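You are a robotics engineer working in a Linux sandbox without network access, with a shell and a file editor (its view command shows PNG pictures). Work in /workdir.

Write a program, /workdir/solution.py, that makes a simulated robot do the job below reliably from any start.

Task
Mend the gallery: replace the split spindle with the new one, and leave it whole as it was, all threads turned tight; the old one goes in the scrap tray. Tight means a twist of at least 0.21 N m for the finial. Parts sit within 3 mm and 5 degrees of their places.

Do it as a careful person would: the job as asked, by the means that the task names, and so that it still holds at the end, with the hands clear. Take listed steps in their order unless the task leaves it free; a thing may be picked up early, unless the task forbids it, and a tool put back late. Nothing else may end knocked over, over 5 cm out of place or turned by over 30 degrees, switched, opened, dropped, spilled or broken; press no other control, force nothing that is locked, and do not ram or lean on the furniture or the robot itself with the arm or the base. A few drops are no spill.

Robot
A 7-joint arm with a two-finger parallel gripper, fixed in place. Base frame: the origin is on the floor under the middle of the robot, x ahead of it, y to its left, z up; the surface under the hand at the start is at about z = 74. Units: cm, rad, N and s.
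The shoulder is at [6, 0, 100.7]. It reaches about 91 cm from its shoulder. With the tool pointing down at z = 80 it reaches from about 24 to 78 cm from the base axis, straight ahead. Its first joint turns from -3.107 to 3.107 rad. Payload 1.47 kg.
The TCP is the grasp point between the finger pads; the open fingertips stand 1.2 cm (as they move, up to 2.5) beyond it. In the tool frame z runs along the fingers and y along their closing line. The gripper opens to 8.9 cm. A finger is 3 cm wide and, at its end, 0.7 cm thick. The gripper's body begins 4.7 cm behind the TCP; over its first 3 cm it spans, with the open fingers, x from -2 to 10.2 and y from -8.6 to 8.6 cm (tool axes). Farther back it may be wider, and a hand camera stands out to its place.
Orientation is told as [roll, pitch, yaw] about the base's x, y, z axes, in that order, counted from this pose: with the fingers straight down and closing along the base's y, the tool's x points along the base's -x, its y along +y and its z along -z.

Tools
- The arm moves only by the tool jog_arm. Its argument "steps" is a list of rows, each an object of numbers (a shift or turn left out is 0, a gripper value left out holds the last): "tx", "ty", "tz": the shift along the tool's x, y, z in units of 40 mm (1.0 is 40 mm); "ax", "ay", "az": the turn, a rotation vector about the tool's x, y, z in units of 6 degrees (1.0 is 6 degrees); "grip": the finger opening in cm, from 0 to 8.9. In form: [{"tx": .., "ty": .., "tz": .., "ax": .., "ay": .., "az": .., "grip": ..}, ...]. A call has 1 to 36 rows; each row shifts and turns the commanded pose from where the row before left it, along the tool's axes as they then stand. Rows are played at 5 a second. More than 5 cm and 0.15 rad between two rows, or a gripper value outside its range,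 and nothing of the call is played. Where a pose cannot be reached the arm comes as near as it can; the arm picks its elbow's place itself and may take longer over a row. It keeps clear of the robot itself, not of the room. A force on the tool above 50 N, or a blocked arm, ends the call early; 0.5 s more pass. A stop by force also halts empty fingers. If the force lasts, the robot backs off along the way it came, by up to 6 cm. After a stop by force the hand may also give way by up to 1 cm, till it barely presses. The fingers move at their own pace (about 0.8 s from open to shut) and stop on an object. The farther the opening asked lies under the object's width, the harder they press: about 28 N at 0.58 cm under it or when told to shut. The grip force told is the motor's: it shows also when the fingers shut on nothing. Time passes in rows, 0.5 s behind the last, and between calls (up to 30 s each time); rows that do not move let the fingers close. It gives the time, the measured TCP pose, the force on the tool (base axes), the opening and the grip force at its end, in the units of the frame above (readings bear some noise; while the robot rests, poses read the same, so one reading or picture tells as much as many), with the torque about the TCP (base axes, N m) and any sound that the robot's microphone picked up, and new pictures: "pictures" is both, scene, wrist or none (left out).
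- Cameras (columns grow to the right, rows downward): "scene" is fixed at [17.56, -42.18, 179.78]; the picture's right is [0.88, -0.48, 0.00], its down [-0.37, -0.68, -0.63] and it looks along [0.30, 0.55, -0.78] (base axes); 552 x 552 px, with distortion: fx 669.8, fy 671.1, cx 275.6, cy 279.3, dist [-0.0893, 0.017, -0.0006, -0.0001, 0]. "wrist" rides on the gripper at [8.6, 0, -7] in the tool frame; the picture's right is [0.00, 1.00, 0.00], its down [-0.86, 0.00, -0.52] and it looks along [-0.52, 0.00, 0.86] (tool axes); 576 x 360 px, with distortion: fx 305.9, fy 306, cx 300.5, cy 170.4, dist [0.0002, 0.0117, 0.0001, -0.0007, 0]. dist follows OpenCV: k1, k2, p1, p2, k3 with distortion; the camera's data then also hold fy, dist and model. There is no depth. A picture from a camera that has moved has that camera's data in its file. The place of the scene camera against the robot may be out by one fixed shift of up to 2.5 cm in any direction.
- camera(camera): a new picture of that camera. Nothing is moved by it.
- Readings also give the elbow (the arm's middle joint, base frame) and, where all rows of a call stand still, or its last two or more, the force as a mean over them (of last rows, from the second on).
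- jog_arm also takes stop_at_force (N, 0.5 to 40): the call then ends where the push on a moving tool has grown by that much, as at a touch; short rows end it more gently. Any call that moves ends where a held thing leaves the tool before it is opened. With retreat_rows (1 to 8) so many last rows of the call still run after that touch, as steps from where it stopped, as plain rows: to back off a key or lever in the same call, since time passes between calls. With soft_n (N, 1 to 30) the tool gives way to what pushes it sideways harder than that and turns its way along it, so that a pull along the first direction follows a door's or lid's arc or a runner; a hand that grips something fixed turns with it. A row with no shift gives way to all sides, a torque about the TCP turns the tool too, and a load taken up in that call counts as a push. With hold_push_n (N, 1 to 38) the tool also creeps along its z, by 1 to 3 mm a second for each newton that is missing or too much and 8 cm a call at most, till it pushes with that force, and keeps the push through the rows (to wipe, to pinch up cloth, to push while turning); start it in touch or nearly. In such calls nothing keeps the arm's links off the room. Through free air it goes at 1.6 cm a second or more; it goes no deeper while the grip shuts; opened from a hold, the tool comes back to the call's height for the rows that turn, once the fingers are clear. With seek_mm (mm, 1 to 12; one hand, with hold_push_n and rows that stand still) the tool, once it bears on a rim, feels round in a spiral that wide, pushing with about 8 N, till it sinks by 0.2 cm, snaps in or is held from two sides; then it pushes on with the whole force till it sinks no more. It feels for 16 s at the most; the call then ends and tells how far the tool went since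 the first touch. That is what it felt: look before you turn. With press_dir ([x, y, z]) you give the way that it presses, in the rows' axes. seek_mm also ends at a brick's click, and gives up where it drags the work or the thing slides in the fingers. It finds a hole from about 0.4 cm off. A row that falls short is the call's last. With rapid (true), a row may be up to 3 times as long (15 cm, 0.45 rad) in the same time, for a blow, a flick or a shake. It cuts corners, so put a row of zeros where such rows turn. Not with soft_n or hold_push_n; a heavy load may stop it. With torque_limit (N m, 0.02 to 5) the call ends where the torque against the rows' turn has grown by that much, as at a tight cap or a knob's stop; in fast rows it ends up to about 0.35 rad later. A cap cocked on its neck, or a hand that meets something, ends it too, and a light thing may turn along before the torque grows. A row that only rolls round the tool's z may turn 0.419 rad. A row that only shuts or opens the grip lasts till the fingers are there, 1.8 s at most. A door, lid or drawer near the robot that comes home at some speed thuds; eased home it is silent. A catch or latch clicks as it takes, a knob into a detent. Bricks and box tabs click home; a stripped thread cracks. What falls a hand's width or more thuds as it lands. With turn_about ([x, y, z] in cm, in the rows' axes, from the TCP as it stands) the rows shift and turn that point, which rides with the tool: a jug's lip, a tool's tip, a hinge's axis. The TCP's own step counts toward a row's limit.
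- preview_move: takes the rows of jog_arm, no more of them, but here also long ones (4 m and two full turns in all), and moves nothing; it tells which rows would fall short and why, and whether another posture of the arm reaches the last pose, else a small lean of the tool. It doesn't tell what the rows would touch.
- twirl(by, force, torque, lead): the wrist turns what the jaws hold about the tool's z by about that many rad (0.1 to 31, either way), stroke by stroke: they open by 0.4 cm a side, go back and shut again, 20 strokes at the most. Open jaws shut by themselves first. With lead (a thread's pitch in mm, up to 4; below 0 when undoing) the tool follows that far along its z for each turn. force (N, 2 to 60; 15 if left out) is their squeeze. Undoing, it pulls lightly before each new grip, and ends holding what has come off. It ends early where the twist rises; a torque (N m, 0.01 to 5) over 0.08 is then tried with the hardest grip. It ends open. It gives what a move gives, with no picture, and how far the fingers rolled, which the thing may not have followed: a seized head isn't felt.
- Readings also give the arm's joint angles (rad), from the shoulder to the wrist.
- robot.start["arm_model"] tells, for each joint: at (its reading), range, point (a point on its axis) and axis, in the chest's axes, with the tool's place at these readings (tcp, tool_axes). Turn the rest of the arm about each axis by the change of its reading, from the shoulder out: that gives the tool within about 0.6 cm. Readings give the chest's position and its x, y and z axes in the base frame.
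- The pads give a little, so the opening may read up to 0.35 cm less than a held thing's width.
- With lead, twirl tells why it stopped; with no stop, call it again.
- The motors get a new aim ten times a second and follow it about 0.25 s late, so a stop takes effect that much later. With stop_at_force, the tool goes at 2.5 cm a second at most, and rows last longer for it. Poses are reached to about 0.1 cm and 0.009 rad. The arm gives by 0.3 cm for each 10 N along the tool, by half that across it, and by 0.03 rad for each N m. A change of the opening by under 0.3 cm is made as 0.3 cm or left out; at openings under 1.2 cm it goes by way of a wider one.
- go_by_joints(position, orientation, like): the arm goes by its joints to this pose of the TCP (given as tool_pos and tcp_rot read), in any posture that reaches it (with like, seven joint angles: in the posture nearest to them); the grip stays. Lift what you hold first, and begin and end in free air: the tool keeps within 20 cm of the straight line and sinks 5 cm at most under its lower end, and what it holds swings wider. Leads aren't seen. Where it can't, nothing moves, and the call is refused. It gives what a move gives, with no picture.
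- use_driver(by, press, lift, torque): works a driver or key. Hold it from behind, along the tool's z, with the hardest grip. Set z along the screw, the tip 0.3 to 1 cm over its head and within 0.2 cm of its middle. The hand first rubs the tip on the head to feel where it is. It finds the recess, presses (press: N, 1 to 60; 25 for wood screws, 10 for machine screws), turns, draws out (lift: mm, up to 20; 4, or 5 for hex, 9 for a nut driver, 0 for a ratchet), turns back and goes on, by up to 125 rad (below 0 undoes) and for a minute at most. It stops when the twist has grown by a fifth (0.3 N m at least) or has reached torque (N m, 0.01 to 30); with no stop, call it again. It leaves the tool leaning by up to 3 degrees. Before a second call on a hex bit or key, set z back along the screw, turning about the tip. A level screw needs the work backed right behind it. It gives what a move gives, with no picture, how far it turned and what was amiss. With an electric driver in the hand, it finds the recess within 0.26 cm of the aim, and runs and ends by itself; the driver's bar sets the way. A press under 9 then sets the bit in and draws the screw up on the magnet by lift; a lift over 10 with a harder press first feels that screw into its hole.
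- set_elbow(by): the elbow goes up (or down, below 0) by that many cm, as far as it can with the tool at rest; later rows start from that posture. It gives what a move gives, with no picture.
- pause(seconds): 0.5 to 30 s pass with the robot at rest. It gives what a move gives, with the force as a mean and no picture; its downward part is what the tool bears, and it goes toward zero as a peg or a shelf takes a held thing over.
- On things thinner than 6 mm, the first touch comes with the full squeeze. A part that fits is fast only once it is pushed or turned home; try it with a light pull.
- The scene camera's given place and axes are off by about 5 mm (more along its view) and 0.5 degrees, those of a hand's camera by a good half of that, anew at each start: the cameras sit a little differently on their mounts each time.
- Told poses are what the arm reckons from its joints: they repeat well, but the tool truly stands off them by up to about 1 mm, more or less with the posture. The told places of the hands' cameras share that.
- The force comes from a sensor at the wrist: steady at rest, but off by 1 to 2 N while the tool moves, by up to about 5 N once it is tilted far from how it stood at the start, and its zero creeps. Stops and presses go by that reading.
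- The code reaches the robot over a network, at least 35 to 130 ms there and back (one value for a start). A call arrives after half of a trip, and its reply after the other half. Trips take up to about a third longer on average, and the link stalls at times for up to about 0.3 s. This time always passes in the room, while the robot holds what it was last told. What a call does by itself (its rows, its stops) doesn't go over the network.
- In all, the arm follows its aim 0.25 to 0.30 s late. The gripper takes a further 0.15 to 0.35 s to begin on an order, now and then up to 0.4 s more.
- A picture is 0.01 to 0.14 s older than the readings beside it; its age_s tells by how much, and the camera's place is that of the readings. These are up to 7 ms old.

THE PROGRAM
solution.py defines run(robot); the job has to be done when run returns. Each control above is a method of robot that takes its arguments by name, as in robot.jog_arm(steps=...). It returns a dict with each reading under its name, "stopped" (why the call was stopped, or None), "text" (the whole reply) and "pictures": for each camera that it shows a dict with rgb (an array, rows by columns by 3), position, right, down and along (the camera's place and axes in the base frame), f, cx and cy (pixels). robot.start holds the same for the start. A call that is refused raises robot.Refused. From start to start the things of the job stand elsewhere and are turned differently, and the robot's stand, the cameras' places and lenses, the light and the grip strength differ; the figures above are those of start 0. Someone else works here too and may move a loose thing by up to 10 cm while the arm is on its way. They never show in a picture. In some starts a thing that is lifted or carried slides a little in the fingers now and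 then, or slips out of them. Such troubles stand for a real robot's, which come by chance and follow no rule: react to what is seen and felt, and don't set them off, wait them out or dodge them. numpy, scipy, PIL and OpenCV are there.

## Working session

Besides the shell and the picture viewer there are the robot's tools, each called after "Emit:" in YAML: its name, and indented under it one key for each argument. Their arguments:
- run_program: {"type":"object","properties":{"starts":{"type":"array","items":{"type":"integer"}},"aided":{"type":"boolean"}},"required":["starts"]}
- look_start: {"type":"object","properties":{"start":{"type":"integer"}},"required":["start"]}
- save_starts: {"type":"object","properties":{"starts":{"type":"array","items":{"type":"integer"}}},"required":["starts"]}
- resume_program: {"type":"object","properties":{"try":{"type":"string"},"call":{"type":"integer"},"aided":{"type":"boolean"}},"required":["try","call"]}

Start 0 reads:
t: 0.0
tool_pos: [35.24, 30.02, 109.58]
tcp_rot: [0.0, -0.002, -0.005]
ft_force: [0.0, 0.0, 0.1]
moment: [0.0, 0.0, 0.0]
finger_gap: 8.88
grip_force: 0.1
joint angles: [0.803, -0.199, -0.003, 1.885, -0.002, 1.456, -2.335]
elbow: [5.61, -0.5, 130.5]
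chest position: [-0.01, -0.0, 100.69]
chest axes: [[1.0, -0.0002, 0.0], [0.0002, 1.0, 0.0], [0.0, 0.0, 1.0]]
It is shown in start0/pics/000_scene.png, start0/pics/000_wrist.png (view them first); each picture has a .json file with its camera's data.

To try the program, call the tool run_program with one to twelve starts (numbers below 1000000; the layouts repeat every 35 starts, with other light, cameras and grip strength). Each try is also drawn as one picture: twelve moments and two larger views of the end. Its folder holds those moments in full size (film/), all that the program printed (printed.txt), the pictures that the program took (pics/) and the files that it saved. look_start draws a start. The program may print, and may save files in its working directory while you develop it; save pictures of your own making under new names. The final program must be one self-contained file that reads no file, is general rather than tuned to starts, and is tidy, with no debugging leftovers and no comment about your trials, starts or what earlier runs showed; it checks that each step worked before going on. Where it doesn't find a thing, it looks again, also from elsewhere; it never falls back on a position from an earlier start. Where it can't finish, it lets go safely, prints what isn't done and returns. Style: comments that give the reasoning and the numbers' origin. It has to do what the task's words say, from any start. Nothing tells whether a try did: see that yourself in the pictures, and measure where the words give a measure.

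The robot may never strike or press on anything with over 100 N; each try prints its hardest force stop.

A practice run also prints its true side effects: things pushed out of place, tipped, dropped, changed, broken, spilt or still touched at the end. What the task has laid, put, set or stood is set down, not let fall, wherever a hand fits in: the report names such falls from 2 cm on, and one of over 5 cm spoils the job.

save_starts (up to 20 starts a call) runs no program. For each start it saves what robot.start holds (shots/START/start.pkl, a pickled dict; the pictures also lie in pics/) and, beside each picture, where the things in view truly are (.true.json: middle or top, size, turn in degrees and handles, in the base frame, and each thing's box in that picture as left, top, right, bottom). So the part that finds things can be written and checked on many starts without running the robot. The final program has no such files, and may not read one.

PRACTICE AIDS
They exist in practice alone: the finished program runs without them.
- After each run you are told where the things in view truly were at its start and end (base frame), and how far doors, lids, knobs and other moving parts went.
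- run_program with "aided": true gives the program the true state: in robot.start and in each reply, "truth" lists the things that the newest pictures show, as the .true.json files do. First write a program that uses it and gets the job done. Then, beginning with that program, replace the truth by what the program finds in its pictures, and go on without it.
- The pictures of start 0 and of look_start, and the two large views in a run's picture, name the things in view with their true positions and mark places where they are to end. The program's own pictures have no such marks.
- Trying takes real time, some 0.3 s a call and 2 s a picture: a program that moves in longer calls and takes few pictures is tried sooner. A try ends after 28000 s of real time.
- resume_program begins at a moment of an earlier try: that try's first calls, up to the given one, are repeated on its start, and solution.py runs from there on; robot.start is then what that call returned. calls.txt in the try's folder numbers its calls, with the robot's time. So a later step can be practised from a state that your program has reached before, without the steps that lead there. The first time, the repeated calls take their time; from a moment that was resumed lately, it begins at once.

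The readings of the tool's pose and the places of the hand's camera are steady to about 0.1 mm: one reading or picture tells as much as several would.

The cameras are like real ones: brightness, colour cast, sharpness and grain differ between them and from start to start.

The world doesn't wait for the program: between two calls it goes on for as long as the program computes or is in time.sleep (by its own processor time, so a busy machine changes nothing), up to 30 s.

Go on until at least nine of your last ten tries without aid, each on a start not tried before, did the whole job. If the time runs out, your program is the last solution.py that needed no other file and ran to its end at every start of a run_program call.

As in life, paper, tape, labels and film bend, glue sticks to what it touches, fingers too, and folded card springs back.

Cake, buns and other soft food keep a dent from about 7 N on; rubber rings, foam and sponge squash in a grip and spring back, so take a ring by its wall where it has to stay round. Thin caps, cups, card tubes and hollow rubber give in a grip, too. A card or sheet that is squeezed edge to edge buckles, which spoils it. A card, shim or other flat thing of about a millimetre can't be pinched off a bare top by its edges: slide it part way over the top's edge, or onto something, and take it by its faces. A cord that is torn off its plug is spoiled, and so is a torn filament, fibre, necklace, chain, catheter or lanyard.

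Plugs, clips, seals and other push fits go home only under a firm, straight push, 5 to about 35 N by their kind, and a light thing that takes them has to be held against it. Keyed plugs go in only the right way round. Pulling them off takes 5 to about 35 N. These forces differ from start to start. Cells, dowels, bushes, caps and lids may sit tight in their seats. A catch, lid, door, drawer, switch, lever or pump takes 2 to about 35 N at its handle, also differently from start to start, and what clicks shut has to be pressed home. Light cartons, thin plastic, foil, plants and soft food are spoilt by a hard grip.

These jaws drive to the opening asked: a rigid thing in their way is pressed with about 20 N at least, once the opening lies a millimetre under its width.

```bash
cd /workdir && ls -laR . | head -50 && cat start0/pics/*.json; nproc; python3 --version
```

```text
.:
total 16
drwxr-xr-x  4 agent agent 4096 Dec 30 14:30 .
drwxr-xr-x 22 root  root  4096 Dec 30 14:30 ..
drwxr-xr-x  2 agent agent 4096 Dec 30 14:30 pics
drwxr-xr-x  3 agent agent 4096 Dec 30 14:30 start0

./pics:
total 8
drwxr-xr-x 2 agent agent 4096 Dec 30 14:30 .
drwxr-xr-x 4 agent agent 4096 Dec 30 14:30 ..

./start0:
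total 12
drwxr-xr-x 3 agent agent 4096 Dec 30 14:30 .
drwxr-xr-x 4 agent agent 4096 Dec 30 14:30 ..
drwxr-xr-x 2 agent agent 4096 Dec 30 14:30 pics

./start0/pics:
total 688
drwxr-xr-x 2 agent agent   4096 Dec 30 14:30 .
drwxr-xr-x 3 agent agent   4096 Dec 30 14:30 ..
-rw-r--r-- 1 agent agent    273 Jan  1  1970 000_scene.json
-rw-r--r-- 1 agent agent 372823 Jan  1  1970 000_scene.png
-rw-r--r-- 1 agent agent    273 Jan  1  1970 000_wrist.json
-rw-r--r-- 1 agent agent 310966 Jan  1  1970 000_wrist.png
{"position": [17.56, -42.18, 179.78], "right": [0.878, -0.4787, 0.0], "down": [-0.3722, -0.6826, -0.6289], "along": [0.301, 0.5522, -0.7775], "f": 669.8, "cx": 275.6, "cy": 279.3, "fy": 671.1, "dist": [-0.0893, 0.017, -0.0006, -0.0001, 0], "model": "radial", "age_s": 0.03}{"position": [26.55, 30.04, 116.56], "right": [0.0058, 1.0, -0.0004], "down": [0.8546, -0.0048, 0.5193], "along": [0.5193, -0.0034, -0.8546], "f": 305.9, "cx": 300.5, "cy": 170.4, "fy": 306.0, "dist": [0.0002, 0.0117, 0.0001, -0.0007, 0], "model": "radial", "age_s": 0.056}2
Python 3.13.15
```

View /workdir/start0/pics/000_scene.png

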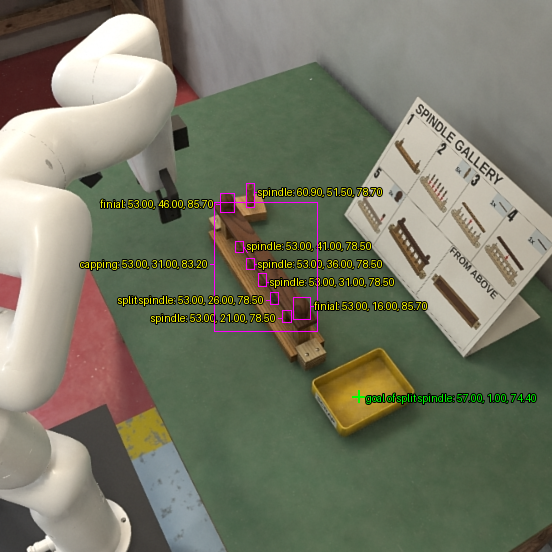

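View /workdir/start0/pics/000_wrist.png

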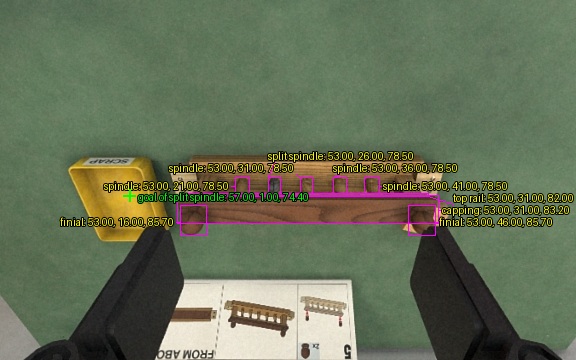

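Emit:
save_starts:
  starts: [0,1,2,3,4,5,6,7,8,9,10,11,12,13,14,15,16,17,18,19]

```text
shots/0: start.pkl, pics/000_scene.true.json, pics/000_wrist.true.json
shots/1: start.pkl, pics/000_scene.true.json, pics/000_wrist.true.json
shots/2: start.pkl, pics/000_scene.true.json, pics/000_wrist.true.json
shots/3: start.pkl, pics/000_scene.true.json, pics/000_wrist.true.json
shots/4: start.pkl, pics/000_scene.true.json, pics/000_wrist.true.json
shots/5: start.pkl, pics/000_scene.true.json, pics/000_wrist.true.json
shots/6: start.pkl, pics/000_scene.true.json, pics/000_wrist.true.json
shots/7: start.pkl, pics/000_scene.true.json, pics/000_wrist.true.json
shots/8: start.pkl, pics/000_scene.true.json, pics/000_wrist.true.json
shots/9: start.pkl, pics/000_scene.true.json, pics/000_wrist.true.json
shots/10: start.pkl, pics/000_scene.true.json, pics/000_wrist.true.json
shots/11: start.pkl, pics/000_scene.true.json, pics/000_wrist.true.json
shots/12: start.pkl, pics/000_scene.true.json, pics/000_wrist.true.json
shots/13: start.pkl, pics/000_scene.true.json, pics/000_wrist.true.json
shots/14: start.pkl, pics/000_scene.true.json, pics/000_wrist.true.json
shots/15: start.pkl, pics/000_scene.true.json, pics/000_wrist.true.json
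shots/16: start.pkl, pics/000_scene.true.json, pics/000_wrist.true.json
shots/17: start.pkl, pics/000_scene.true.json, pics/000_wrist.true.json
shots/18: start.pkl, pics/000_scene.true.json, pics/000_wrist.true.json
shots/19: start.pkl, pics/000_scene.true.json, pics/000_wrist.true.json
```

Emit:
look_start:
  start: 1

```text
t: 0.0
tool_pos: [21.48, 48.21, 109.54]
tcp_rot: [0.0, 0.0, -0.002]
ft_force: [0.0, 0.0, 0.0]
moment: [0.01, 0.0, 0.0]
finger_gap: 8.88
grip_force: 0.0
joint angles: [1.239, 0.103, 0.023, 1.55, -0.003, 1.489, -1.878]
elbow: [8.59, 7.81, 129.29]
chest position: [0.0, 0.02, 100.71]
chest axes: [[1.0, -0.0002, 0.0], [0.0002, 1.0, 0.0], [0.0, 0.0, 1.0]]
pictures: runs/002_start1/pics/000_scene.png, runs/002_start1/pics/000_wrist.png
```

Emit:
save_starts:
  starts: [20,21,22,23,24,25,26,27,28,29,30,31,32,33,34,35,36,37,38,39]

```text
shots/20: start.pkl, pics/000_scene.true.json, pics/000_wrist.true.json
shots/21: start.pkl, pics/000_scene.true.json, pics/000_wrist.true.json
shots/22: start.pkl, pics/000_scene.true.json, pics/000_wrist.true.json
shots/23: start.pkl, pics/000_scene.true.json, pics/000_wrist.true.json
shots/24: start.pkl, pics/000_scene.true.json, pics/000_wrist.true.json
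shots/25: start.pkl, pics/000_scene.true.json, pics/000_wrist.true.json
shots/26: start.pkl, pics/000_scene.true.json, pics/000_wrist.true.json
shots/27: start.pkl, pics/000_scene.true.json, pics/000_wrist.true.json
shots/28: start.pkl, pics/000_scene.true.json, pics/000_wrist.true.json
shots/29: start.pkl, pics/000_scene.true.json, pics/000_wrist.true.json
shots/30: start.pkl, pics/000_scene.true.json, pics/000_wrist.true.json
shots/31: start.pkl, pics/000_scene.true.json, pics/000_wrist.true.json
shots/32: start.pkl, pics/000_scene.true.json, pics/000_wrist.true.json
shots/33: start.pkl, pics/000_scene.true.json, pics/000_wrist.true.json
shots/34: start.pkl, pics/000_scene.true.json, pics/000_wrist.true.json
shots/35: start.pkl, pics/000_scene.true.json, pics/000_wrist.true.json
shots/36: start.pkl, pics/000_scene.true.json, pics/000_wrist.true.json
shots/37: start.pkl, pics/000_scene.true.json, pics/000_wrist.true.json
shots/38: start.pkl, pics/000_scene.true.json, pics/000_wrist.true.json
shots/39: start.pkl, pics/000_scene.true.json, pics/000_wrist.true.json
```

```bash
cd /workdir && ls -R shots/0 runs; cat shots/0/pics/000_scene.true.json; echo; cat shots/0/pics/000_wrist.true.json; python3 -c "
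import pickle
s=pickle.load(open('shots/0/start.pkl','rb'))
for k,v in s.items():
    if k=='pictures':
        for c,p in v.items():
            print(c,{a:(b if a!='rgb' else b.shape) for a,b in p.items()})
    else: print(k,v)
"
```

```text
runs:
002_start1

runs/002_start1:
pics

runs/002_start1/pics:
000_scene.json
000_scene.png
000_wrist.json
000_wrist.png

shots/0:
pics
start.pkl

shots/0/pics:
000_scene.json
000_scene.png
000_scene.true.json
000_wrist.json
000_wrist.png
000_wrist.true.json
{"time_s": 0.0, "things": [{"name": "spindle", "centre": [53.0, 41.0, 78.5], "size": [1.8, 1.8, 7.8], "yaw": -90.0, "tilt": 0, "foot_top_z": [74.6, 82.4], "box": [235, 241, 243, 252]}, {"name": "spindle", "centre": [53.0, 36.0, 78.5], "size": [1.8, 1.8, 7.8], "yaw": -90.0, "tilt": 0, "foot_top_z": [74.6, 82.4], "box": [246, 258, 254, 269]}, {"name": "spindle", "centre": [53.0, 31.0, 78.5], "size": [1.8, 1.8, 7.8], "yaw": -90.0, "tilt": 0, "foot_top_z": [74.6, 82.4], "box": [258, 273, 266, 286]}, {"name": "spindle", "centre": [60.9, 51.5, 78.7], "size": [1.8, 1.8, 7.8], "yaw": -111.0, "tilt": 0, "foot_top_z": [74.8, 82.6], "box": [246, 183, 254, 207]}, {"name": "spindle", "centre": [53.0, 21.0, 78.5], "size": [1.8, 1.8, 7.8], "yaw": -90.0, "tilt": 0, "foot_top_z": [74.6, 82.4], "box": [282, 310, 291, 322]}, {"name": "top rail", "centre": [53.0, 31.0, 82.0], "size": [33.6, 3.0, 1.2], "yaw": -90.0, "tilt": 0, "foot_top_z": [81.4, 82.6]}, {"name": "capping", "centre": [53.0, 31.0, 83.2], "size": [34.8, 4.0, 1.2], "yaw": -90.0, "tilt": 0, "foot_top_z": [82.6, 83.8], "box": [214, 202, 317, 331]}, {"name": "finial", "centre": [53.0, 46.0, 85.7], "size": [2.8, 2.7, 3.9], "yaw": -90.0, "tilt": 0, "foot_top_z": [83.8, 87.7], "box": [220, 193, 234, 212]}, {"name": "finial", "centre": [53.0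, 16.0, 85.7], "size": [2.8, 2.7, 3.9], "yaw": -90.0, "tilt": 0, "foot_top_z": [83.8, 87.7], "box": [293, 297, 310, 319]}, {"name": "split spindle", "centre": [53.0, 26.0, 78.5], "size": [1.8, 1.8, 7.8], "yaw": -90.0, "tilt": 0, "foot_top_z": [74.6, 82.4], "box": [270, 292, 278, 304]}, {"name": "scrap tray", "top": [57.0, 1.0, 74.4], "size": [10.4, 14.4], "yaw": -90.0}]}
{"time_s": 0.0, "things": [{"name": "spindle", "centre": [53.0, 41.0, 78.5], "size": [1.8, 1.8, 7.8], "yaw": -90.0, "tilt": 0, "foot_top_z": [74.6, 82.4], "box": [364, 177, 379, 193]}, {"name": "spindle", "centre": [53.0, 36.0, 78.5], "size": [1.8, 1.8, 7.8], "yaw": -90.0, "tilt": 0, "foot_top_z": [74.6, 82.4], "box": [333, 177, 346, 193]}, {"name": "spindle", "centre": [53.0, 31.0, 78.5], "size": [1.8, 1.8, 7.8], "yaw": -90.0, "tilt": 0, "foot_top_z": [74.6, 82.4], "box": [300, 177, 312, 193]}, {"name": "spindle", "centre": [60.9, 51.5, 78.7], "size": [1.8, 1.8, 7.8], "yaw": -111.0, "tilt": 0, "foot_top_z": [74.8, 82.6]}, {"name": "spindle", "centre": [53.0, 21.0, 78.5], "size": [1.8, 1.8, 7.8], "yaw": -90.0, "tilt": 0, "foot_top_z": [74.6, 82.4], "box": [235, 177, 249, 193]}, {"name": "top rail", "centre": [53.0, 31.0, 82.0], "size": [33.6, 3.0, 1.2], "yaw": -90.0, "tilt": 0, "foot_top_z": [81.4, 82.6], "box": [186, 193, 428, 196]}, {"name": "capping", "centre": [53.0, 31.0, 83.2], "size": [34.8, 4.0, 1.2], "yaw": -90.0, "tilt": 0, "foot_top_z": [82.6, 83.8], "box": [177, 195, 438, 223]}, {"name": "finial", "centre": [53.0, 46.0, 85.7], "size": [2.8, 2.7, 3.9], "yaw": -90.0, "tilt": 0, "foot_top_z": [83.8, 87.7], "box": [408, 205, 435, 235]}, {"name": "finial", "centre": [53.0, 16.0, 85.7], "size": [2.8, 2.7, 3.9], "yaw": -90.0, "tilt": 0, "foot_top_z": [83.8, 87.7], "box": [180, 205, 206, 235]}, {"name":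 "split spindle", "centre": [53.0, 26.0, 78.5], "size": [1.8, 1.8, 7.8], "yaw": -90.0, "tilt": 0, "foot_top_z": [74.6, 82.4], "box": [268, 177, 280, 193]}, {"name": "scrap tray", "top": [57.0, 1.0, 74.4], "size": [10.4, 14.4], "yaw": -90.0}]}stopped None
text t: 0.0
tool_pos: [35.24, 30.02, 109.58]
tcp_rot: [0.0, -0.002, -0.005]
ft_force: [0.0, 0.0, 0.1]
moment: [0.0, 0.0, 0.0]
finger_gap: 8.88
grip_force: 0.1
joint angles: [0.803, -0.199, -0.003, 1.885, -0.002, 1.456, -2.335]
elbow: [5.61, -0.5, 130.5]
chest position: [-0.01, -0.0, 100.69]
chest axes: [[1.0, -0.0002, 0.0], [0.0002, 1.0, 0.0], [0.0, 0.0, 1.0]]
t 0.0
tool_pos [35.24, 30.02, 109.58]
tcp_rot [0.0, -0.002, -0.005]
ft_force [0.0, 0.0, 0.1]
moment [0.0, 0.0, 0.0]
finger_gap 8.88
grip_force 0.1
joint angles [0.803, -0.199, -0.003, 1.885, -0.002, 1.456, -2.335]
elbow [5.61, -0.5, 130.5]
chest position [-0.01, -0.0, 100.69]
chest axes [[1.0, -0.0002, 0.0], [0.0002, 1.0, 0.0], [0.0, 0.0, 1.0]]
scene {'position': array([ 17.56, -42.18, 179.78]), 'right': array([ 0.878 , -0.4787,  0.    ]), 'down': array([-0.3722, -0.6826, -0.6289]), 'along': array([ 0.301 ,  0.5522, -0.7775]), 'f': 669.8, 'cx': 275.6, 'cy': 279.3, 'fy': 671.1, 'dist': array([-0.0893,  0.017 , -0.0006, -0.0001,  0.    ]), 'model': 'radial', 'age_s': 0.03, 'rgb': (552, 552, 3)}
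wrist {'position': array([ 26.55,  30.04, 116.56]), 'right': array([ 5.8e-03,  1.0e+00, -4.0e-04]), 'down': array([ 0.8546, -0.0048,  0.5193]), 'along': array([ 0.5193, -0.0034, -0.8546]), 'f': 305.9, 'cx': 300.5, 'cy': 170.4, 'fy': 306.0, 'dist': array([ 0.0002,  0.0117,  0.0001, -0.0007,  0.    ]), 'model': 'radial', 'age_s': 0.056, 'rgb': (360, 576, 3)}
arm_model {'at': [0.80372, -0.19932, -0.00332, 1.88443, -0.00227, 1.45508, -2.33543], 'range': [[-3.05433, 3.05433], [-2.02458, 2.05949], [-3.05433, 3.05433], [-0.05236, 3.15905], [-3.05433, 3.05433], [-1.65806, 3.10669], [-3.05433, 3.05433]], 'point': [[6.0, 0.0, 0.0], [6.0, 0.0, 0.0], [1.97, -4.18, 28.72], [5.56, -0.48, 29.76], [29.87, 24.57, 33.55], [29.87, 24.57, 33.55], [35.18, 30.02, 23.86]], 'axis': [[0.0, 0.0, 1.0], [-0.7199, 0.694, 0.0], [-0.1374, -0.1425, 0.9802], [-0.7177, 0.6964, 0.0007], [0.6918, 0.7131, -0.1141], [-0.7179, 0.6962, -0.0015], [0.002, -0.0001, -1.0]], 'slides': [False, False, False, False, False, False, False], 'tcp': [35.21, 30.02, 8.88], 'tool_axes': [[-1.0, 0.0054, -0.002], [0.0054, 1.0, -0.0001], [0.002, -0.0001, -1.0]]}
```

```bash
cd /workdir && cat > summ.py <<'E'
import pickle, json, numpy as np
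for s in range(40):
    st=pickle.load(open(f'shots/{s}/start.pkl','rb'))
    T={}
    th=json.load(open(f'shots/{s}/pics/000_scene.true.json'))['things']
    tw=json.load(open(f'shots/{s}/pics/000_wrist.true.json'))['things']
    if len(tw)>len(th): th=tw
    cap=[t for t in th if t['name']=='capping'][0]
    sp=[t for t in th if t['name']=='split spindle']
    tray=[t for t in th if t['name']=='scrap tray']
    sps=[t for t in th if t['name']=='spindle']
    c=np.array(cap['centre']); a=np.radians(cap['yaw']); u=np.array([np.cos(a),np.sin(a),0]); v=np.array([-u[1],u[0],0])
    loc=lambda p:tuple(np.round([(np.array(p)-c)@u,(np.array(p)-c)@v,p[2]],1).tolist())
    new=[t for t in sps if abs(loc(t['centre'])[1])>1]
    print(s,st['tool_pos'],np.round(st['tcp_rot'],1),'cap',cap['centre'],cap['yaw'],cap['size'],len(sps),'split',[loc(t['centre']) for t in sp],'new',[loc(t['centre']) for t in new],'tray',[(loc(t['top']),t['yaw']-cap['yaw']) for t in tray], st['pictures']['scene']['position'])
E
python3 summ.py
python3 -c "
from PIL import Image
for k in range(2):
  W=Image.new('RGB',(552*4,552*3))
  for i in range(12):
    W.paste(Image.open(f'shots/{i+12*k}/pics/000_scene.png'),((i%4)*552,(i//4)*552))
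  W.save(f'/tmp/m{k}.png')
W=Image.new('RGB',(576*3,360*4))
for i in range(12):
    W.paste(Image.open(f'shots/{i}/pics/000_wrist.png'),((i%3)*576,(i//3)*360))
W.save(f'/tmp/w0.png')
"
```

```text
0 [35.24, 30.02, 109.58] [ 0. -0. -0.] cap [53.0, 31.0, 83.2] -90.0 [34.8, 4.0, 1.2] 5 split [(5.0, -0.0, 78.5)] new [(-20.5, 7.9, 78.7)] tray [((30.0, 4.0, 74.4), 0.0)] [ 17.56 -42.18 179.78]
1 [21.48, 48.21, 109.54] [ 0.  0. -0.] cap [53.0, 36.0, 83.2] -90.0 [34.8, 4.0, 1.2] 5 split [(5.0, -0.0, 78.5)] new [(-17.7, 7.7, 78.7)] tray [((30.0, 4.0, 74.4), 0.0)] [ 18.03 -24.1  148.38]Traceback (most recent call last):
  File "/workdir/summ.py", line 15, in <module>
    print(s,st['tool_pos'],np.round(st['tcp_rot'],1),'cap',cap['centre'],cap['yaw'],cap['size'],len(sps),'split',[loc(t['centre']) for t in sp],'new',[loc(t['centre']) for t in new],'tray',[(loc(t['top']),t['yaw']-cap['yaw']) for t in tray], st['pictures']['scene']['position'])
                                                                                                                                                                                                   ~^^^^^^^
KeyError: 'top'
```

View /tmp/m0.png

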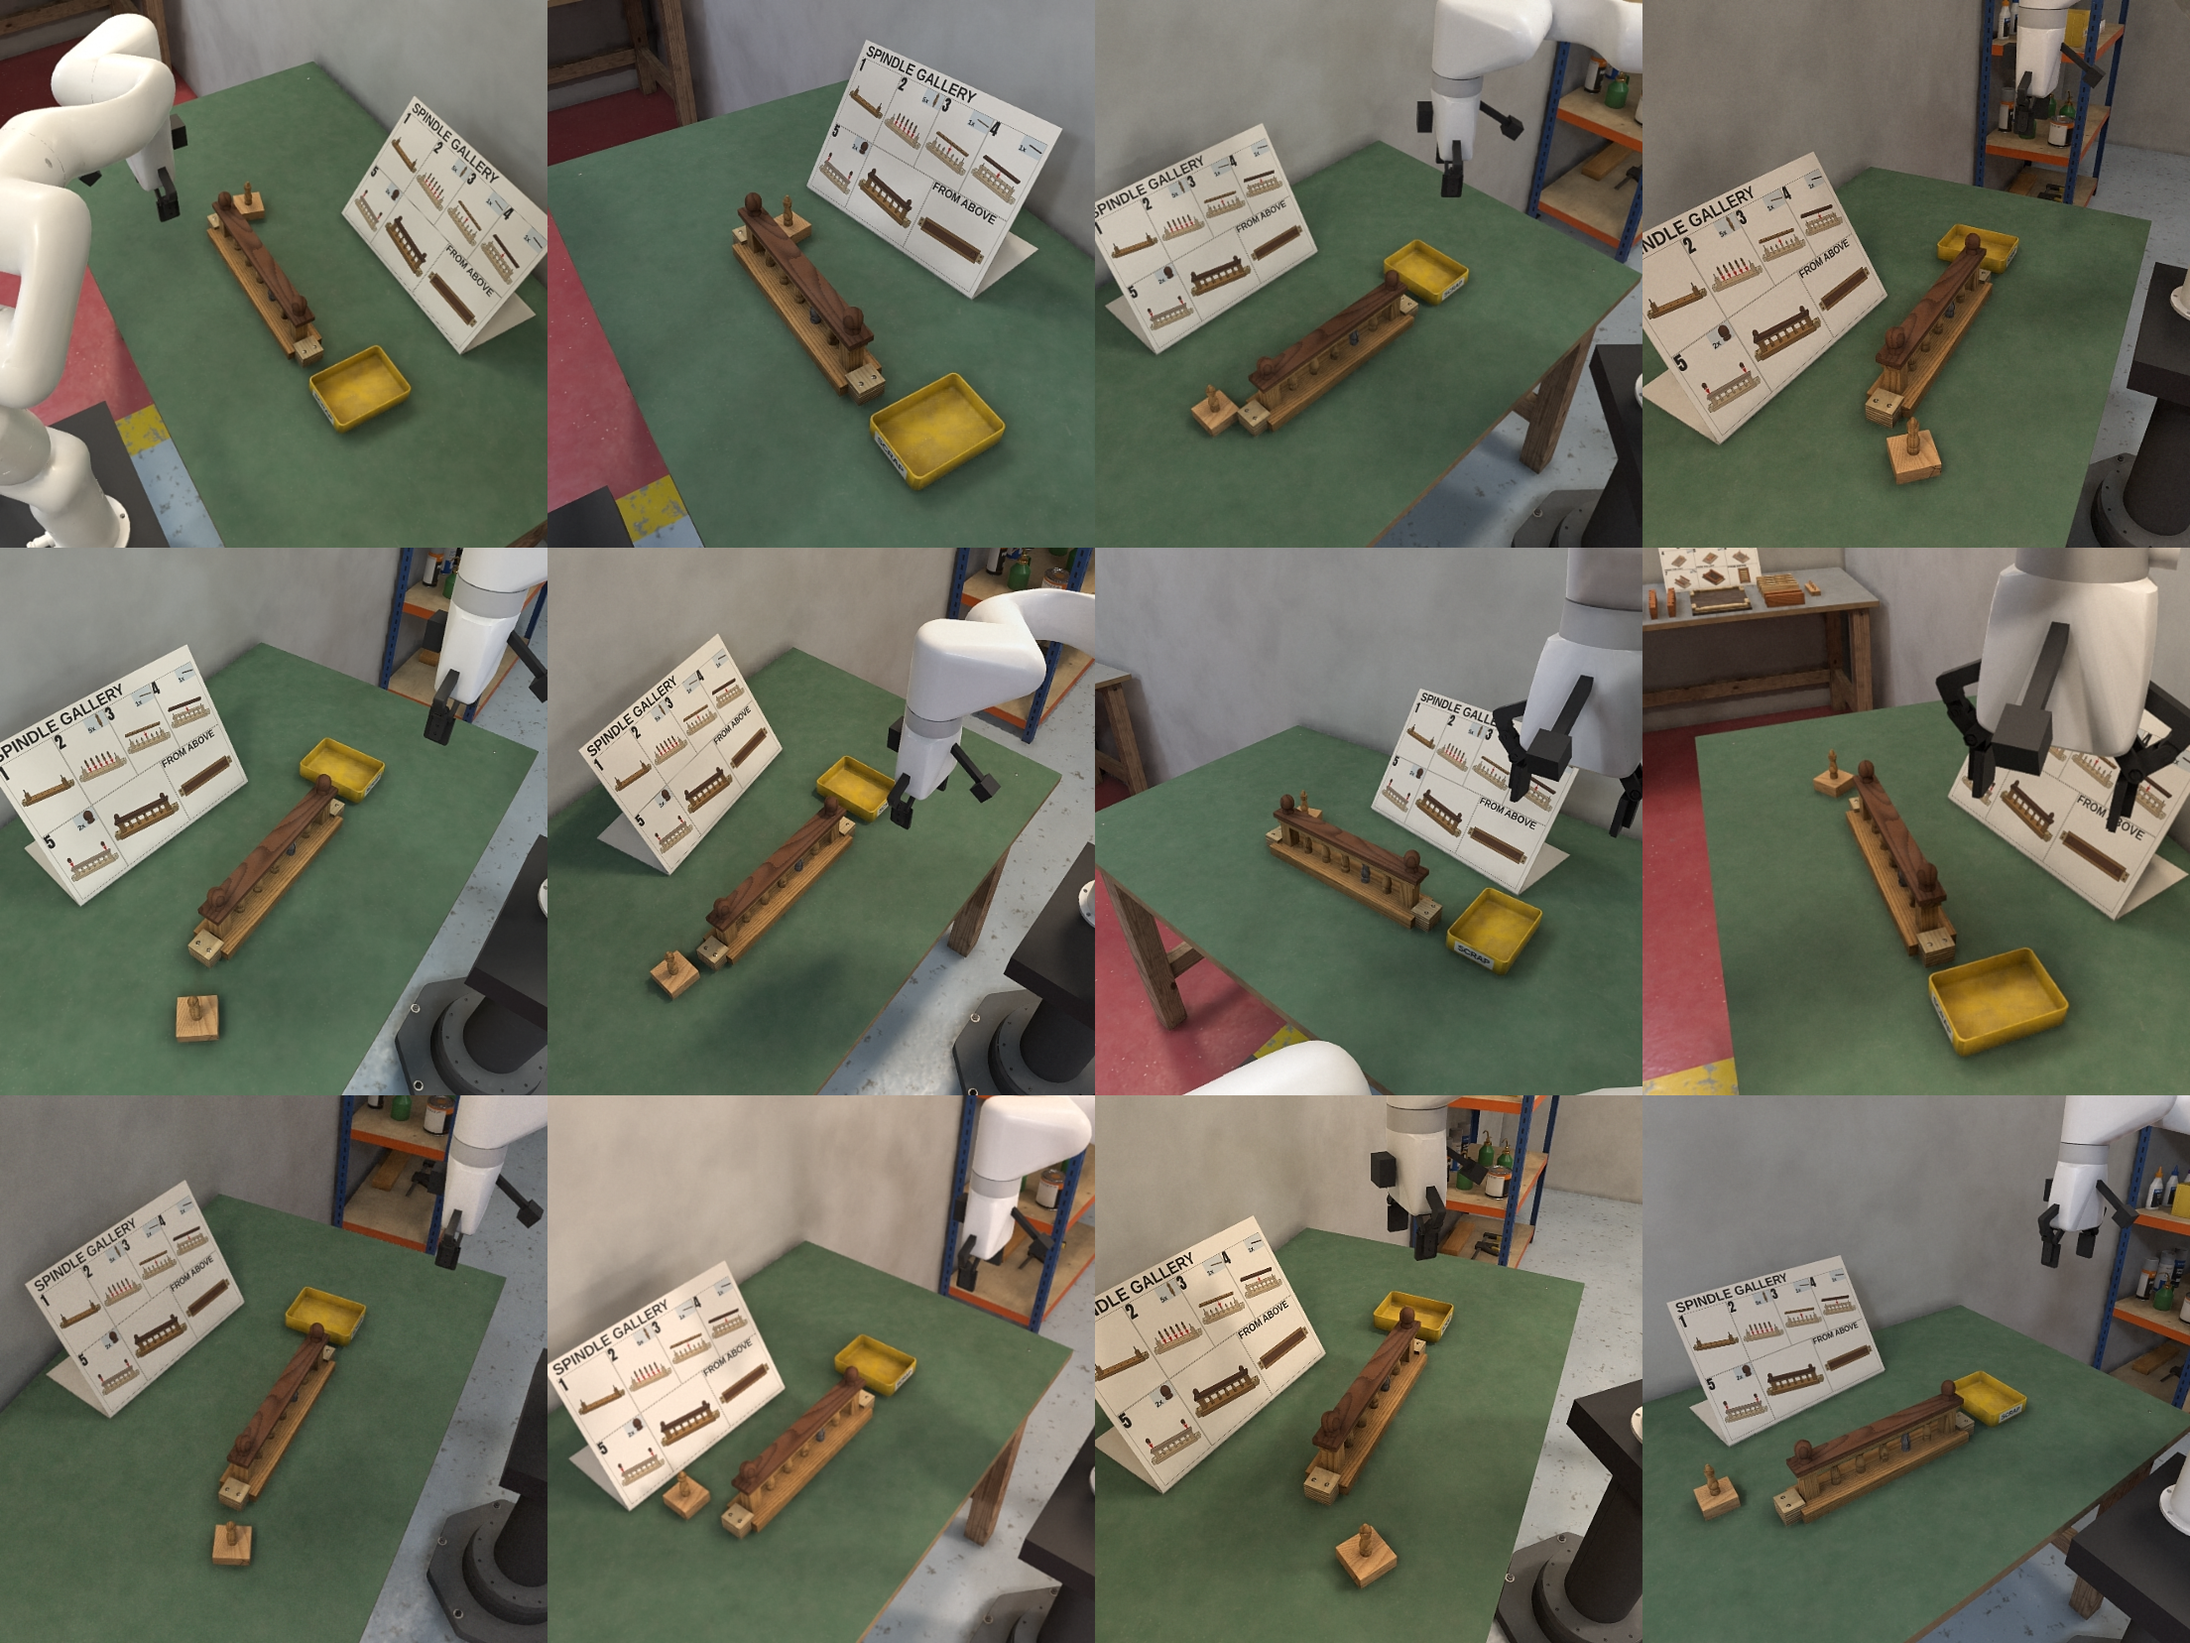

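View /tmp/w0.png

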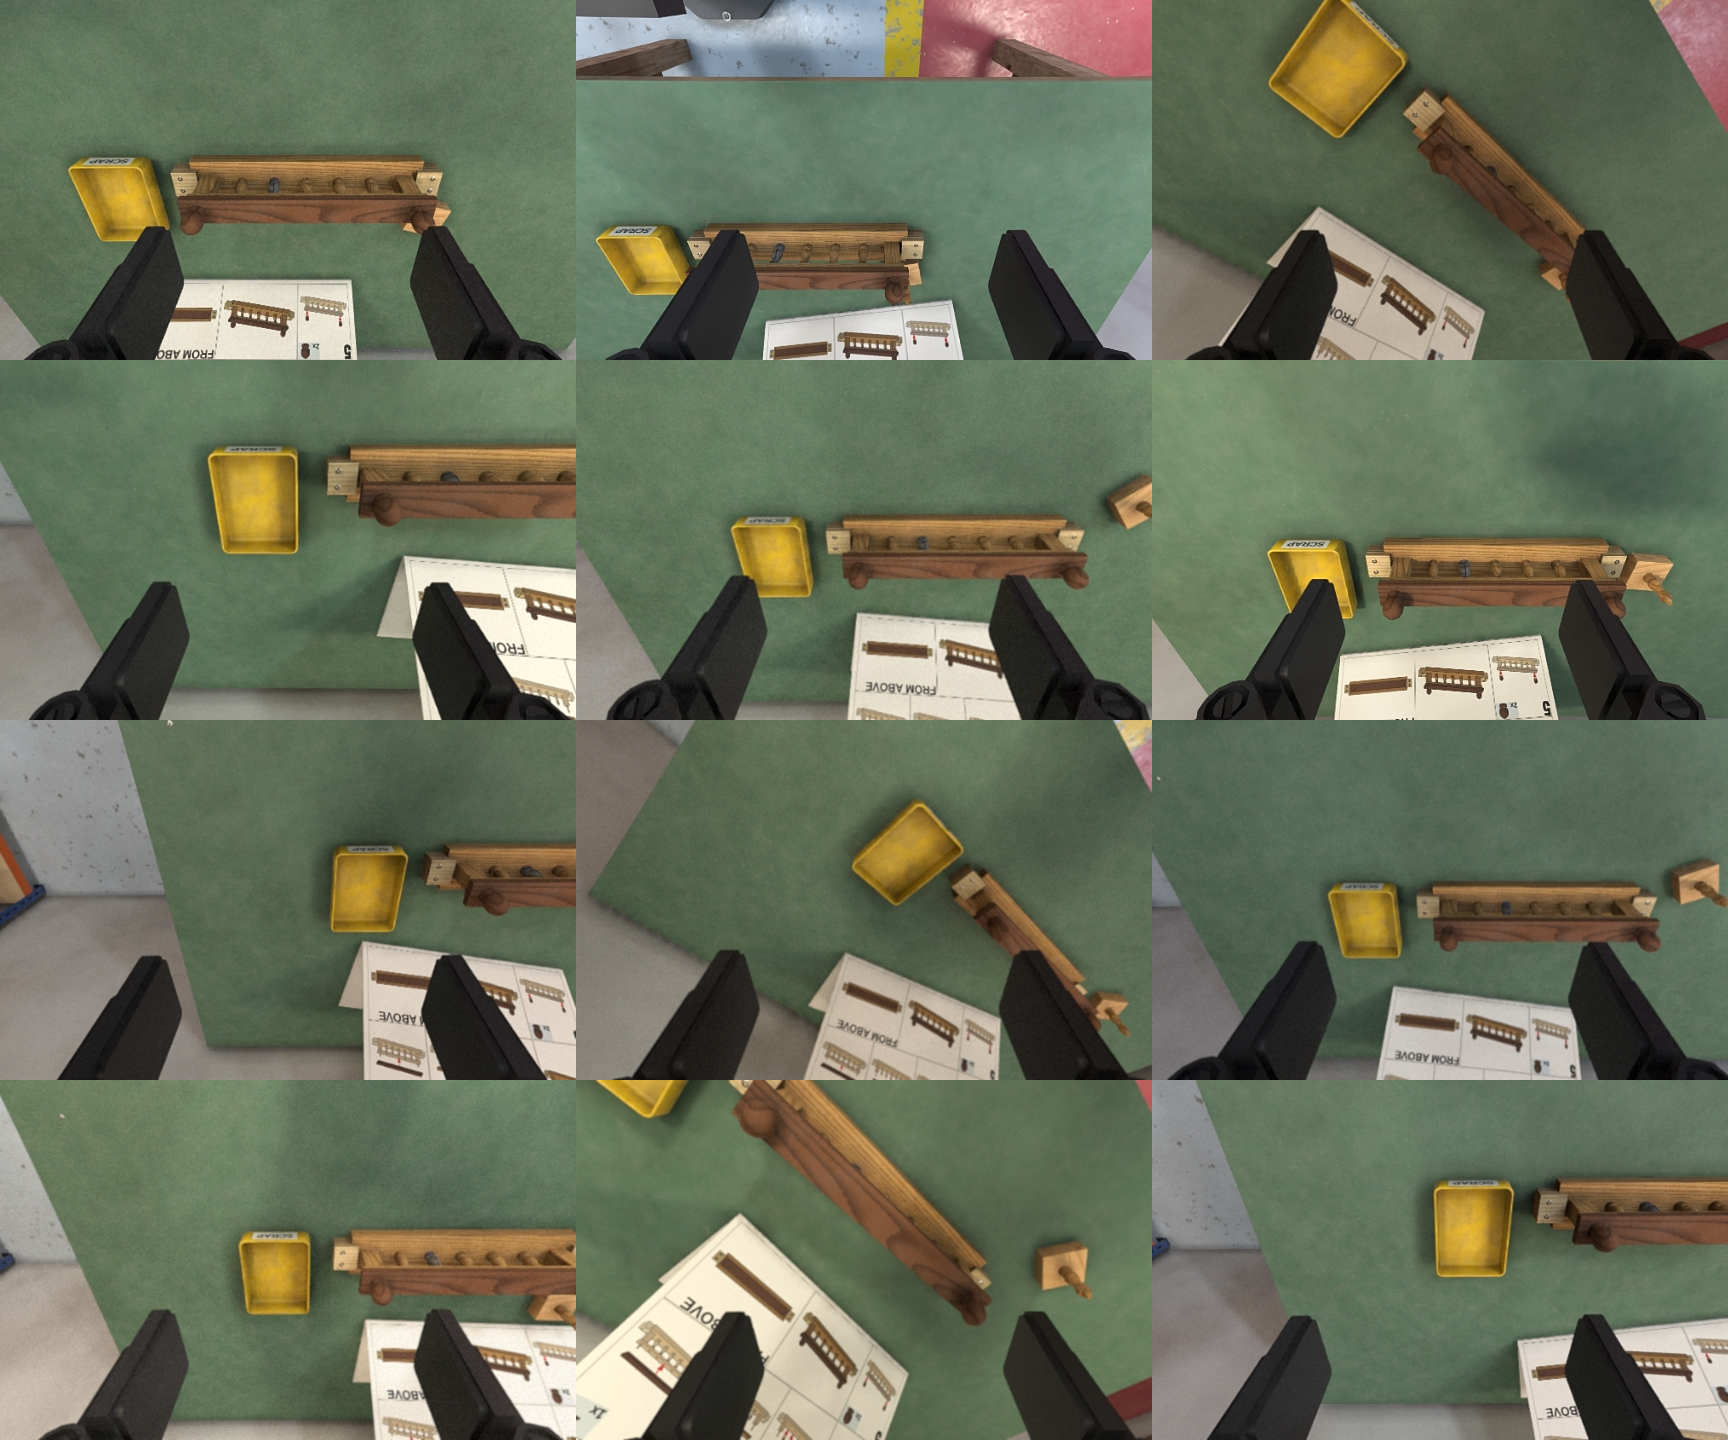

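```bash
cd /workdir && cat shots/2/pics/000_scene.true.json | tr '}' '\n' | tail -5; sed -i "s/loc(t\['top'\]),t\['yaw'\]-cap\['yaw'\]/loc(t.get('top',t.get('centre'))),round(t['yaw']-cap['yaw'])/" summ.py; python3 summ.py
```

```text
, {"name": "finial", "centre": [55.9, -19.1, 85.7], "size": [2.8, 2.7, 3.9], "yaw": -135.0, "tilt": 0, "foot_top_z": [83.8, 87.7], "box": [291, 272, 307, 294]
, {"name": "split spindle", "centre": [62.9, -12.0, 78.5], "size": [1.8, 1.8, 7.8], "yaw": -135.0, "tilt": 0, "foot_top_z": [74.6, 82.4], "box": [256, 332, 266, 349]
, {"name": "scrap tray", "top": [48.1, -32.5, 74.4], "size": [10.4, 14.4], "yaw": -135.0
, {"name": "scrap tray", "centre": [48.1, -32.5, 75.7], "size": [11.0, 15.0, 3.5], "yaw": -135.0, "tilt": 0, "foot_top_z": [74.0, 77.5], "box": [291, 242, 377, 308]
]
0 [35.24, 30.02, 109.58] [ 0. -0. -0.] cap [53.0, 31.0, 83.2] -90.0 [34.8, 4.0, 1.2] 5 split [(5.0, -0.0, 78.5)] new [(-20.5, 7.9, 78.7)] tray [((30.0, 4.0, 74.4), 0)] [ 17.56 -42.18 179.78]
1 [21.48, 48.21, 109.54] [ 0.  0. -0.] cap [53.0, 36.0, 83.2] -90.0 [34.8, 4.0, 1.2] 5 split [(5.0, -0.0, 78.5)] new [(-17.7, 7.7, 78.7)] tray [((30.0, 4.0, 74.4), 0)] [ 18.03 -24.1  148.38]
2 [47.41, -17.9, 109.78] [0. 0. 0.] cap [66.5, -8.5, 83.2] -135.0 [34.8, 4.0, 1.2] 5 split [(5.0, -0.1, 78.5)] new [(-22.6, 5.7, 78.7)] tray [((30.0, 4.0, 74.4), 0), ((30.0, 4.0, 75.7), 0)] [ 62.82  74.09 168.75]
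3 [41.82, 7.09, 106.86] [0. 0. 0.] cap [48.0, 31.0, 83.2] -90.0 [34.8, 4.0, 1.2] 5 split [(5.0, -0.0, 78.5)] new [(-24.4, -7.4, 78.7)] tray [((30.0, 4.0, 74.4), 0), ((30.0, 4.0, 75.7), 0)] [ 18.96  95.99 134.78]
4 [33.95, 13.72, 111.46] [ 0. -0.  0.] cap [53.0, 26.0, 83.2] -90.0 [34.8, 4.0, 1.2] 5 split [(5.0, -0.0, 78.5)] new [(-28.2, -6.2, 78.7)] tray [((30.0, 4.0, 74.4), 0)] [ 18.91  71.35 152.32]
5 [36.16, 28.87, 108.29] [ 0. -0. -0.] cap [58.0, 36.0, 83.2] -90.0 [34.8, 4.0, 1.2] 5 split [(5.0, -0.0, 78.5)] new [(-25.8, 2.5, 78.7)] tray [((30.0, 4.0, 74.4), 0)] [  4.66  89.31 179.73]
6 [38.9, -4.79, 113.26] [0. 0. 0.] cap [53.0, 36.0, 83.2] -90.0 [34.8, 4.0, 1.2] 5 split [(5.0, -0.0, 78.5)] new [(-20.3, 9.6, 78.7)] tray [((30.0, 4.0, 74.4), 0), ((30.0, 4.0, 75.7), 0)] [ -3.61 -13.51 137.53]
7 [35.45, -37.28, 115.44] [0. 0. 0.] cap [66.5, -8.5, 83.2] -135.0 [34.8, 4.0, 1.2] 5 split [(5.0, -0.1, 78.5)] new [(-30.4, -2.8, 78.7)] tray [((30.0, 4.0, 74.4), 0), ((30.0, 4.0, 75.7), 0)] [ -2.77 -44.1  137.27]
8 [36.16, 16.52, 114.51] [ 0.  0. -0.] cap [58.0, 31.0, 83.2] -90.0 [34.8, 4.0, 1.2] 5 split [(5.0, -0.0, 78.5)] new [(-27.3, -4.2, 78.7)] tray [((30.0, 4.0, 74.4), 0)] [ 22.77 101.39 175.68]
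9 [40.24, 5.12, 111.4] [0. 0. 0.] cap [58.0, 31.0, 83.2] -90.0 [34.8, 4.0, 1.2] 5 split [(5.0, -0.0, 78.5)] new [(-20.5, 11.1, 78.7)] tray [((30.0, 4.0, 74.4), 0), ((30.0, 4.0, 75.7), 0)] [  5.2   96.04 172.33]
10 [46.36, -23.17, 106.8] [0. 0. 0.] cap [52.3, -22.6, 83.2] -135.0 [34.8, 4.0, 1.2] 5 split [(5.0, 0.1, 78.5)] new [(-26.7, -10.8, 78.7)] tray [((30.0, 4.1, 75.7), 0)] [ 77.37  38.43 138.88]
11 [38.97, 2.83, 110.85] [0. 0. 0.] cap [48.0, 36.0, 83.2] -90.0 [34.8, 4.0, 1.2] 5 split [(5.0, -0.0, 78.5)] new [(-28.0, 9.6, 78.7)] tray [((30.0, 4.0, 74.4), 0), ((30.0, 4.0, 75.7), 0)] [ -7.93  73.5  134.76]
12 [40.8, 21.78, 107.22] [0. 0. 0.] cap [63.0, 21.0, 83.2] -90.0 [34.8, 4.0, 1.2] 5 split [(5.0, -0.0, 78.5)] new [(-31.0, -1.3, 78.7)] tray [((30.0, 4.0, 74.4), 0)] [ 27.41 -38.1  139.82]
13 [44.36, 5.71, 108.05] [0. 0. 0.] cap [58.0, 36.0, 83.2] -90.0 [34.8, 4.0, 1.2] 5 split [(5.0, -0.0, 78.5)] new [(-14.7, -11.2, 78.7)] tray [((30.0, 4.0, 74.4), 0), ((30.0, 4.0, 75.7), 0)] [  2.45 117.59 135.5 ]
14 [40.21, 21.73, 107.66] [ 0.  0. -0.] cap [58.0, 36.0, 83.2] -90.0 [34.8, 4.0, 1.2] 5 split [(5.0, -0.0, 78.5)] new [(-20.2, -7.7, 78.7)] tray [((30.0, 4.0, 74.4), 0), ((30.0, 4.0, 75.7), 0)] [ 40.78 110.69 111.79]
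15 [26.41, 38.67, 109.7] [0. 0. 0.] cap [48.0, 31.0, 83.2] -90.0 [34.8, 4.0, 1.2] 5 split [(5.0, -0.0, 78.5)] new [(-29.2, -1.1, 78.7)] tray [((30.0, 4.0, 74.4), 0)] [ 24.69  85.56 150.06]
16 [41.03, -8.89, 105.38] [0. 0. 0.] cap [48.0, 31.0, 83.2] -90.0 [34.8, 4.0, 1.2] 5 split [(5.0, -0.0, 78.5)] new [(-25.7, 4.9, 78.7)] tray [((30.0, 4.0, 74.4), 0), ((30.0, 4.0, 75.7), 0)] [ 10.16  98.54 174.42]
17 [39.57, 24.02, 110.82] [0. 0. 0.] cap [48.0, 21.0, 83.2] -90.0 [34.8, 4.0, 1.2] 5 split [(5.0, -0.0, 78.5)] new [(-30.4, -8.2, 78.7)] tray [((30.0, 4.0, 74.4), 0)] [ 18.91  93.04 116.33]
18 [34.48, 30.85, 114.33] [0. 0. 0.] cap [58.0, 31.0, 83.2] -90.0 [34.8, 4.0, 1.2] 5 split [(5.0, -0.0, 78.5)] new [(-22.2, 8.8, 78.7)] tray [((30.0, 4.0, 74.4), 0)] [ 13.74 -21.28 148.23]
19 [35.01, 23.44, 115.77] [ 0.  0. -0.] cap [58.0, 21.0, 83.2] -90.0 [34.8, 4.0, 1.2] 5 split [(5.0, -0.0, 78.5)] new [(-28.4, 5.5, 78.7)] tray [((30.0, 4.0, 74.4), 0)] [ 30.38 -31.63 155.16]
20 [41.24, -14.83, 114.65] [0. 0. 0.] cap [62.9, -26.2, 83.2] -135.0 [34.8, 4.0, 1.2] 5 split [(4.9, -0.0, 78.5)] new [(-26.9, 7.4, 78.7)] tray [((30.0, 4.0, 74.4), 0)] [ 72.9   23.56 158.48]
21 [21.05, 44.24, 105.85] [0. 0. 0.] cap [53.0, 31.0, 83.2] -90.0 [34.8, 4.0, 1.2] 5 split [(5.0, -0.0, 78.5)] new [(-24.9, 5.0, 78.7)] tray [((30.0, 4.0, 74.4), 0)] [ 24.81 -35.1  141.84]
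22 [37.5, -0.01, 112.31] [ 0.  0. -0.] cap [66.5, -8.5, 83.2] -135.0 [34.8, 4.0, 1.2] 5 split [(5.0, -0.1, 78.5)] new [(-17.0, -10.7, 78.7)] tray [((30.0, 4.0, 74.4), 0)] [ 35.24   6.54 166.74]
23 [44.53, 7.25, 113.74] [ 0. -0.  0.] cap [63.0, 31.0, 83.2] -90.0 [34.8, 4.0, 1.2] 5 split [(5.0, -0.0, 78.5)] new [(-27.8, 4.9, 78.7)] tray [((30.0, 4.0, 74.4), 0)] [ 19.13  67.38 150.78]
24 [20.83, 36.93, 111.82] [0. 0. 0.] cap [63.0, 31.0, 83.2] -90.0 [34.8, 4.0, 1.2] 5 split [(5.0, -0.0, 78.5)] new [(-18.5, 8.4, 78.7)] tray [((30.0, 4.0, 74.4), 0)] [ 27.26  90.03 152.92]
25 [44.85, 9.52, 110.09] [ 0. -0. -0.] cap [58.0, 36.0, 83.2] -90.0 [34.8, 4.0, 1.2] 5 split [(5.0, -0.0, 78.5)] new [(-15.6, -14.1, 78.7)] tray [((30.0, 4.0, 74.4), 0), ((30.0, 4.0, 75.7), 0)] [ 34.72  77.89 149.8 ]
26 [38.57, 6.66, 116.0] [ 0.  0. -0.] cap [48.0, 36.0, 83.2] -90.0 [34.8, 4.0, 1.2] 5 split [(5.0, -0.0, 78.5)] new [(-16.1, -11.8, 78.7)] tray [((30.0, 4.0, 74.4), 0), ((30.0, 4.0, 75.7), 0)] [  3.48 112.07 176.28]
27 [32.69, 32.75, 114.72] [-0.  0.  0.] cap [58.0, 36.0, 83.2] -90.0 [34.8, 4.0, 1.2] 5 split [(5.0, -0.0, 78.5)] new [(-25.1, -7.6, 78.7)] tray [((30.0, 4.0, 74.4), 0)] [ 16.68  75.84 147.44]
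28 [30.46, 41.7, 110.52] [ 0.  0. -0.] cap [68.0, 21.0, 83.2] -90.0 [34.8, 4.0, 1.2] 5 split [(5.0, -0.0, 78.5)] new [(-26.8, -4.2, 78.7)] tray [((30.0, 4.0, 74.4), 0)] [ 35.06  18.41 174.84]
29 [44.72, 9.6, 113.7] [ 0. -0. -0.] cap [58.0, 31.0, 83.2] -90.0 [34.8, 4.0, 1.2] 5 split [(5.0, -0.0, 78.5)] new [(-19.6, -12.0, 78.7)] tray [((30.0, 4.0, 74.4), 0), ((30.0, 4.0, 75.7), 0)] [ 13.14  89.42 176.81]
30 [30.63, -9.27, 115.83] [ 0.  0. -0.] cap [58.0, 26.0, 83.2] -90.0 [34.8, 4.0, 1.2] 5 split [(5.0, -0.0, 78.5)] new [(-25.3, 5.8, 78.7)] tray [((30.0, 4.0, 74.4), 0)] [ 16.19  -7.69 206.03]
31 [40.8, -7.59, 105.63] [0. 0. 0.] cap [53.0, 26.0, 83.2] -90.0 [34.8, 4.0, 1.2] 5 split [(5.0, -0.0, 78.5)] new [(-26.4, -7.1, 78.7)] tray [((30.0, 4.0, 74.4), 0), ((30.0, 4.0, 75.7), 0)] [ 18.49  65.03 153.68]
32 [38.42, 25.77, 107.71] [0. 0. 0.] cap [48.0, 21.0, 83.2] -90.0 [34.8, 4.0, 1.2] 5 split [(5.0, -0.0, 78.5)] new [(-25.2, -7.2, 78.7)] tray [((30.0, 4.0, 74.4), 0)] [-13.7  119.91 198.55]
33 [38.77, 5.35, 115.13] [0. 0. 0.] cap [58.0, 26.0, 83.2] -90.0 [34.8, 4.0, 1.2] 5 split [(5.0, -0.0, 78.5)] new [(-18.1, -7.7, 78.7)] tray [((30.0, 4.0, 74.4), 0)] [-33.96 123.67 169.87]
34 [34.5, -10.96, 112.94] [0. 0. 0.] cap [58.0, 21.0, 83.2] -90.0 [34.8, 4.0, 1.2] 5 split [(5.0, -0.0, 78.5)] new [(-16.4, -7.5, 78.7)] tray [((30.0, 4.0, 74.4), 0)] [ 30.4   65.45 153.93]
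35 [16.86, 36.05, 115.38] [0. 0. 0.] cap [53.0, 31.0, 83.2] -90.0 [34.8, 4.0, 1.2] 5 split [(5.0, -0.0, 78.5)] new [(-20.5, 7.9, 78.7)] tray [((30.0, 4.0, 74.4), 0)] [  0.65  75.45 138.63]
36 [39.26, 24.41, 109.45] [0. 0. 0.] cap [53.0, 36.0, 83.2] -90.0 [34.8, 4.0, 1.2] 5 split [(5.0, -0.0, 78.5)] new [(-17.7, 7.7, 78.7)] tray [((30.0, 4.0, 74.4), 0), ((30.0, 4.0, 75.7), 0)] [ 12.86  84.58 137.33]
37 [39.2, 0.24, 105.31] [ 0.  0. -0.] cap [66.5, -8.5, 83.2] -135.0 [34.8, 4.0, 1.2] 5 split [(5.0, -0.1, 78.5)] new [(-22.6, 5.7, 78.7)] tray [((30.0, 4.0, 74.4), 0)] [ 40.94   7.34 168.25]
38 [44.6, -10.27, 106.67] [0. 0. 0.] cap [48.0, 31.0, 83.2] -90.0 [34.8, 4.0, 1.2] 5 split [(5.0, -0.0, 78.5)] new [(-24.4, -7.4, 78.7)] tray [((30.0, 4.0, 74.4), 0), ((30.0, 4.0, 75.7), 0)] [ 13.93   8.55 173.26]
39 [37.37, 0.92, 115.63] [0. 0. 0.] cap [53.0, 26.0, 83.2] -90.0 [34.8, 4.0, 1.2] 5 split [(5.0, -0.0, 78.5)] new [(-28.2, -6.2, 78.7)] tray [((30.0, 4.0, 74.4), 0)] [ 20.14  28.83 170.89]
```

```bash
cd /workdir && python3 -c "
from PIL import Image
im=Image.open('shots/3/pics/000_scene.png').crop((0,140,400,500)).resize((1600,1440),Image.LANCZOS); im.save('/tmp/a.png')
im=Image.open('shots/11/pics/000_scene.png').crop((0,140,400,460)).resize((1600,1280),Image.LANCZOS); im.save('/tmp/b.png')
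"
```

```text
(no output)
```

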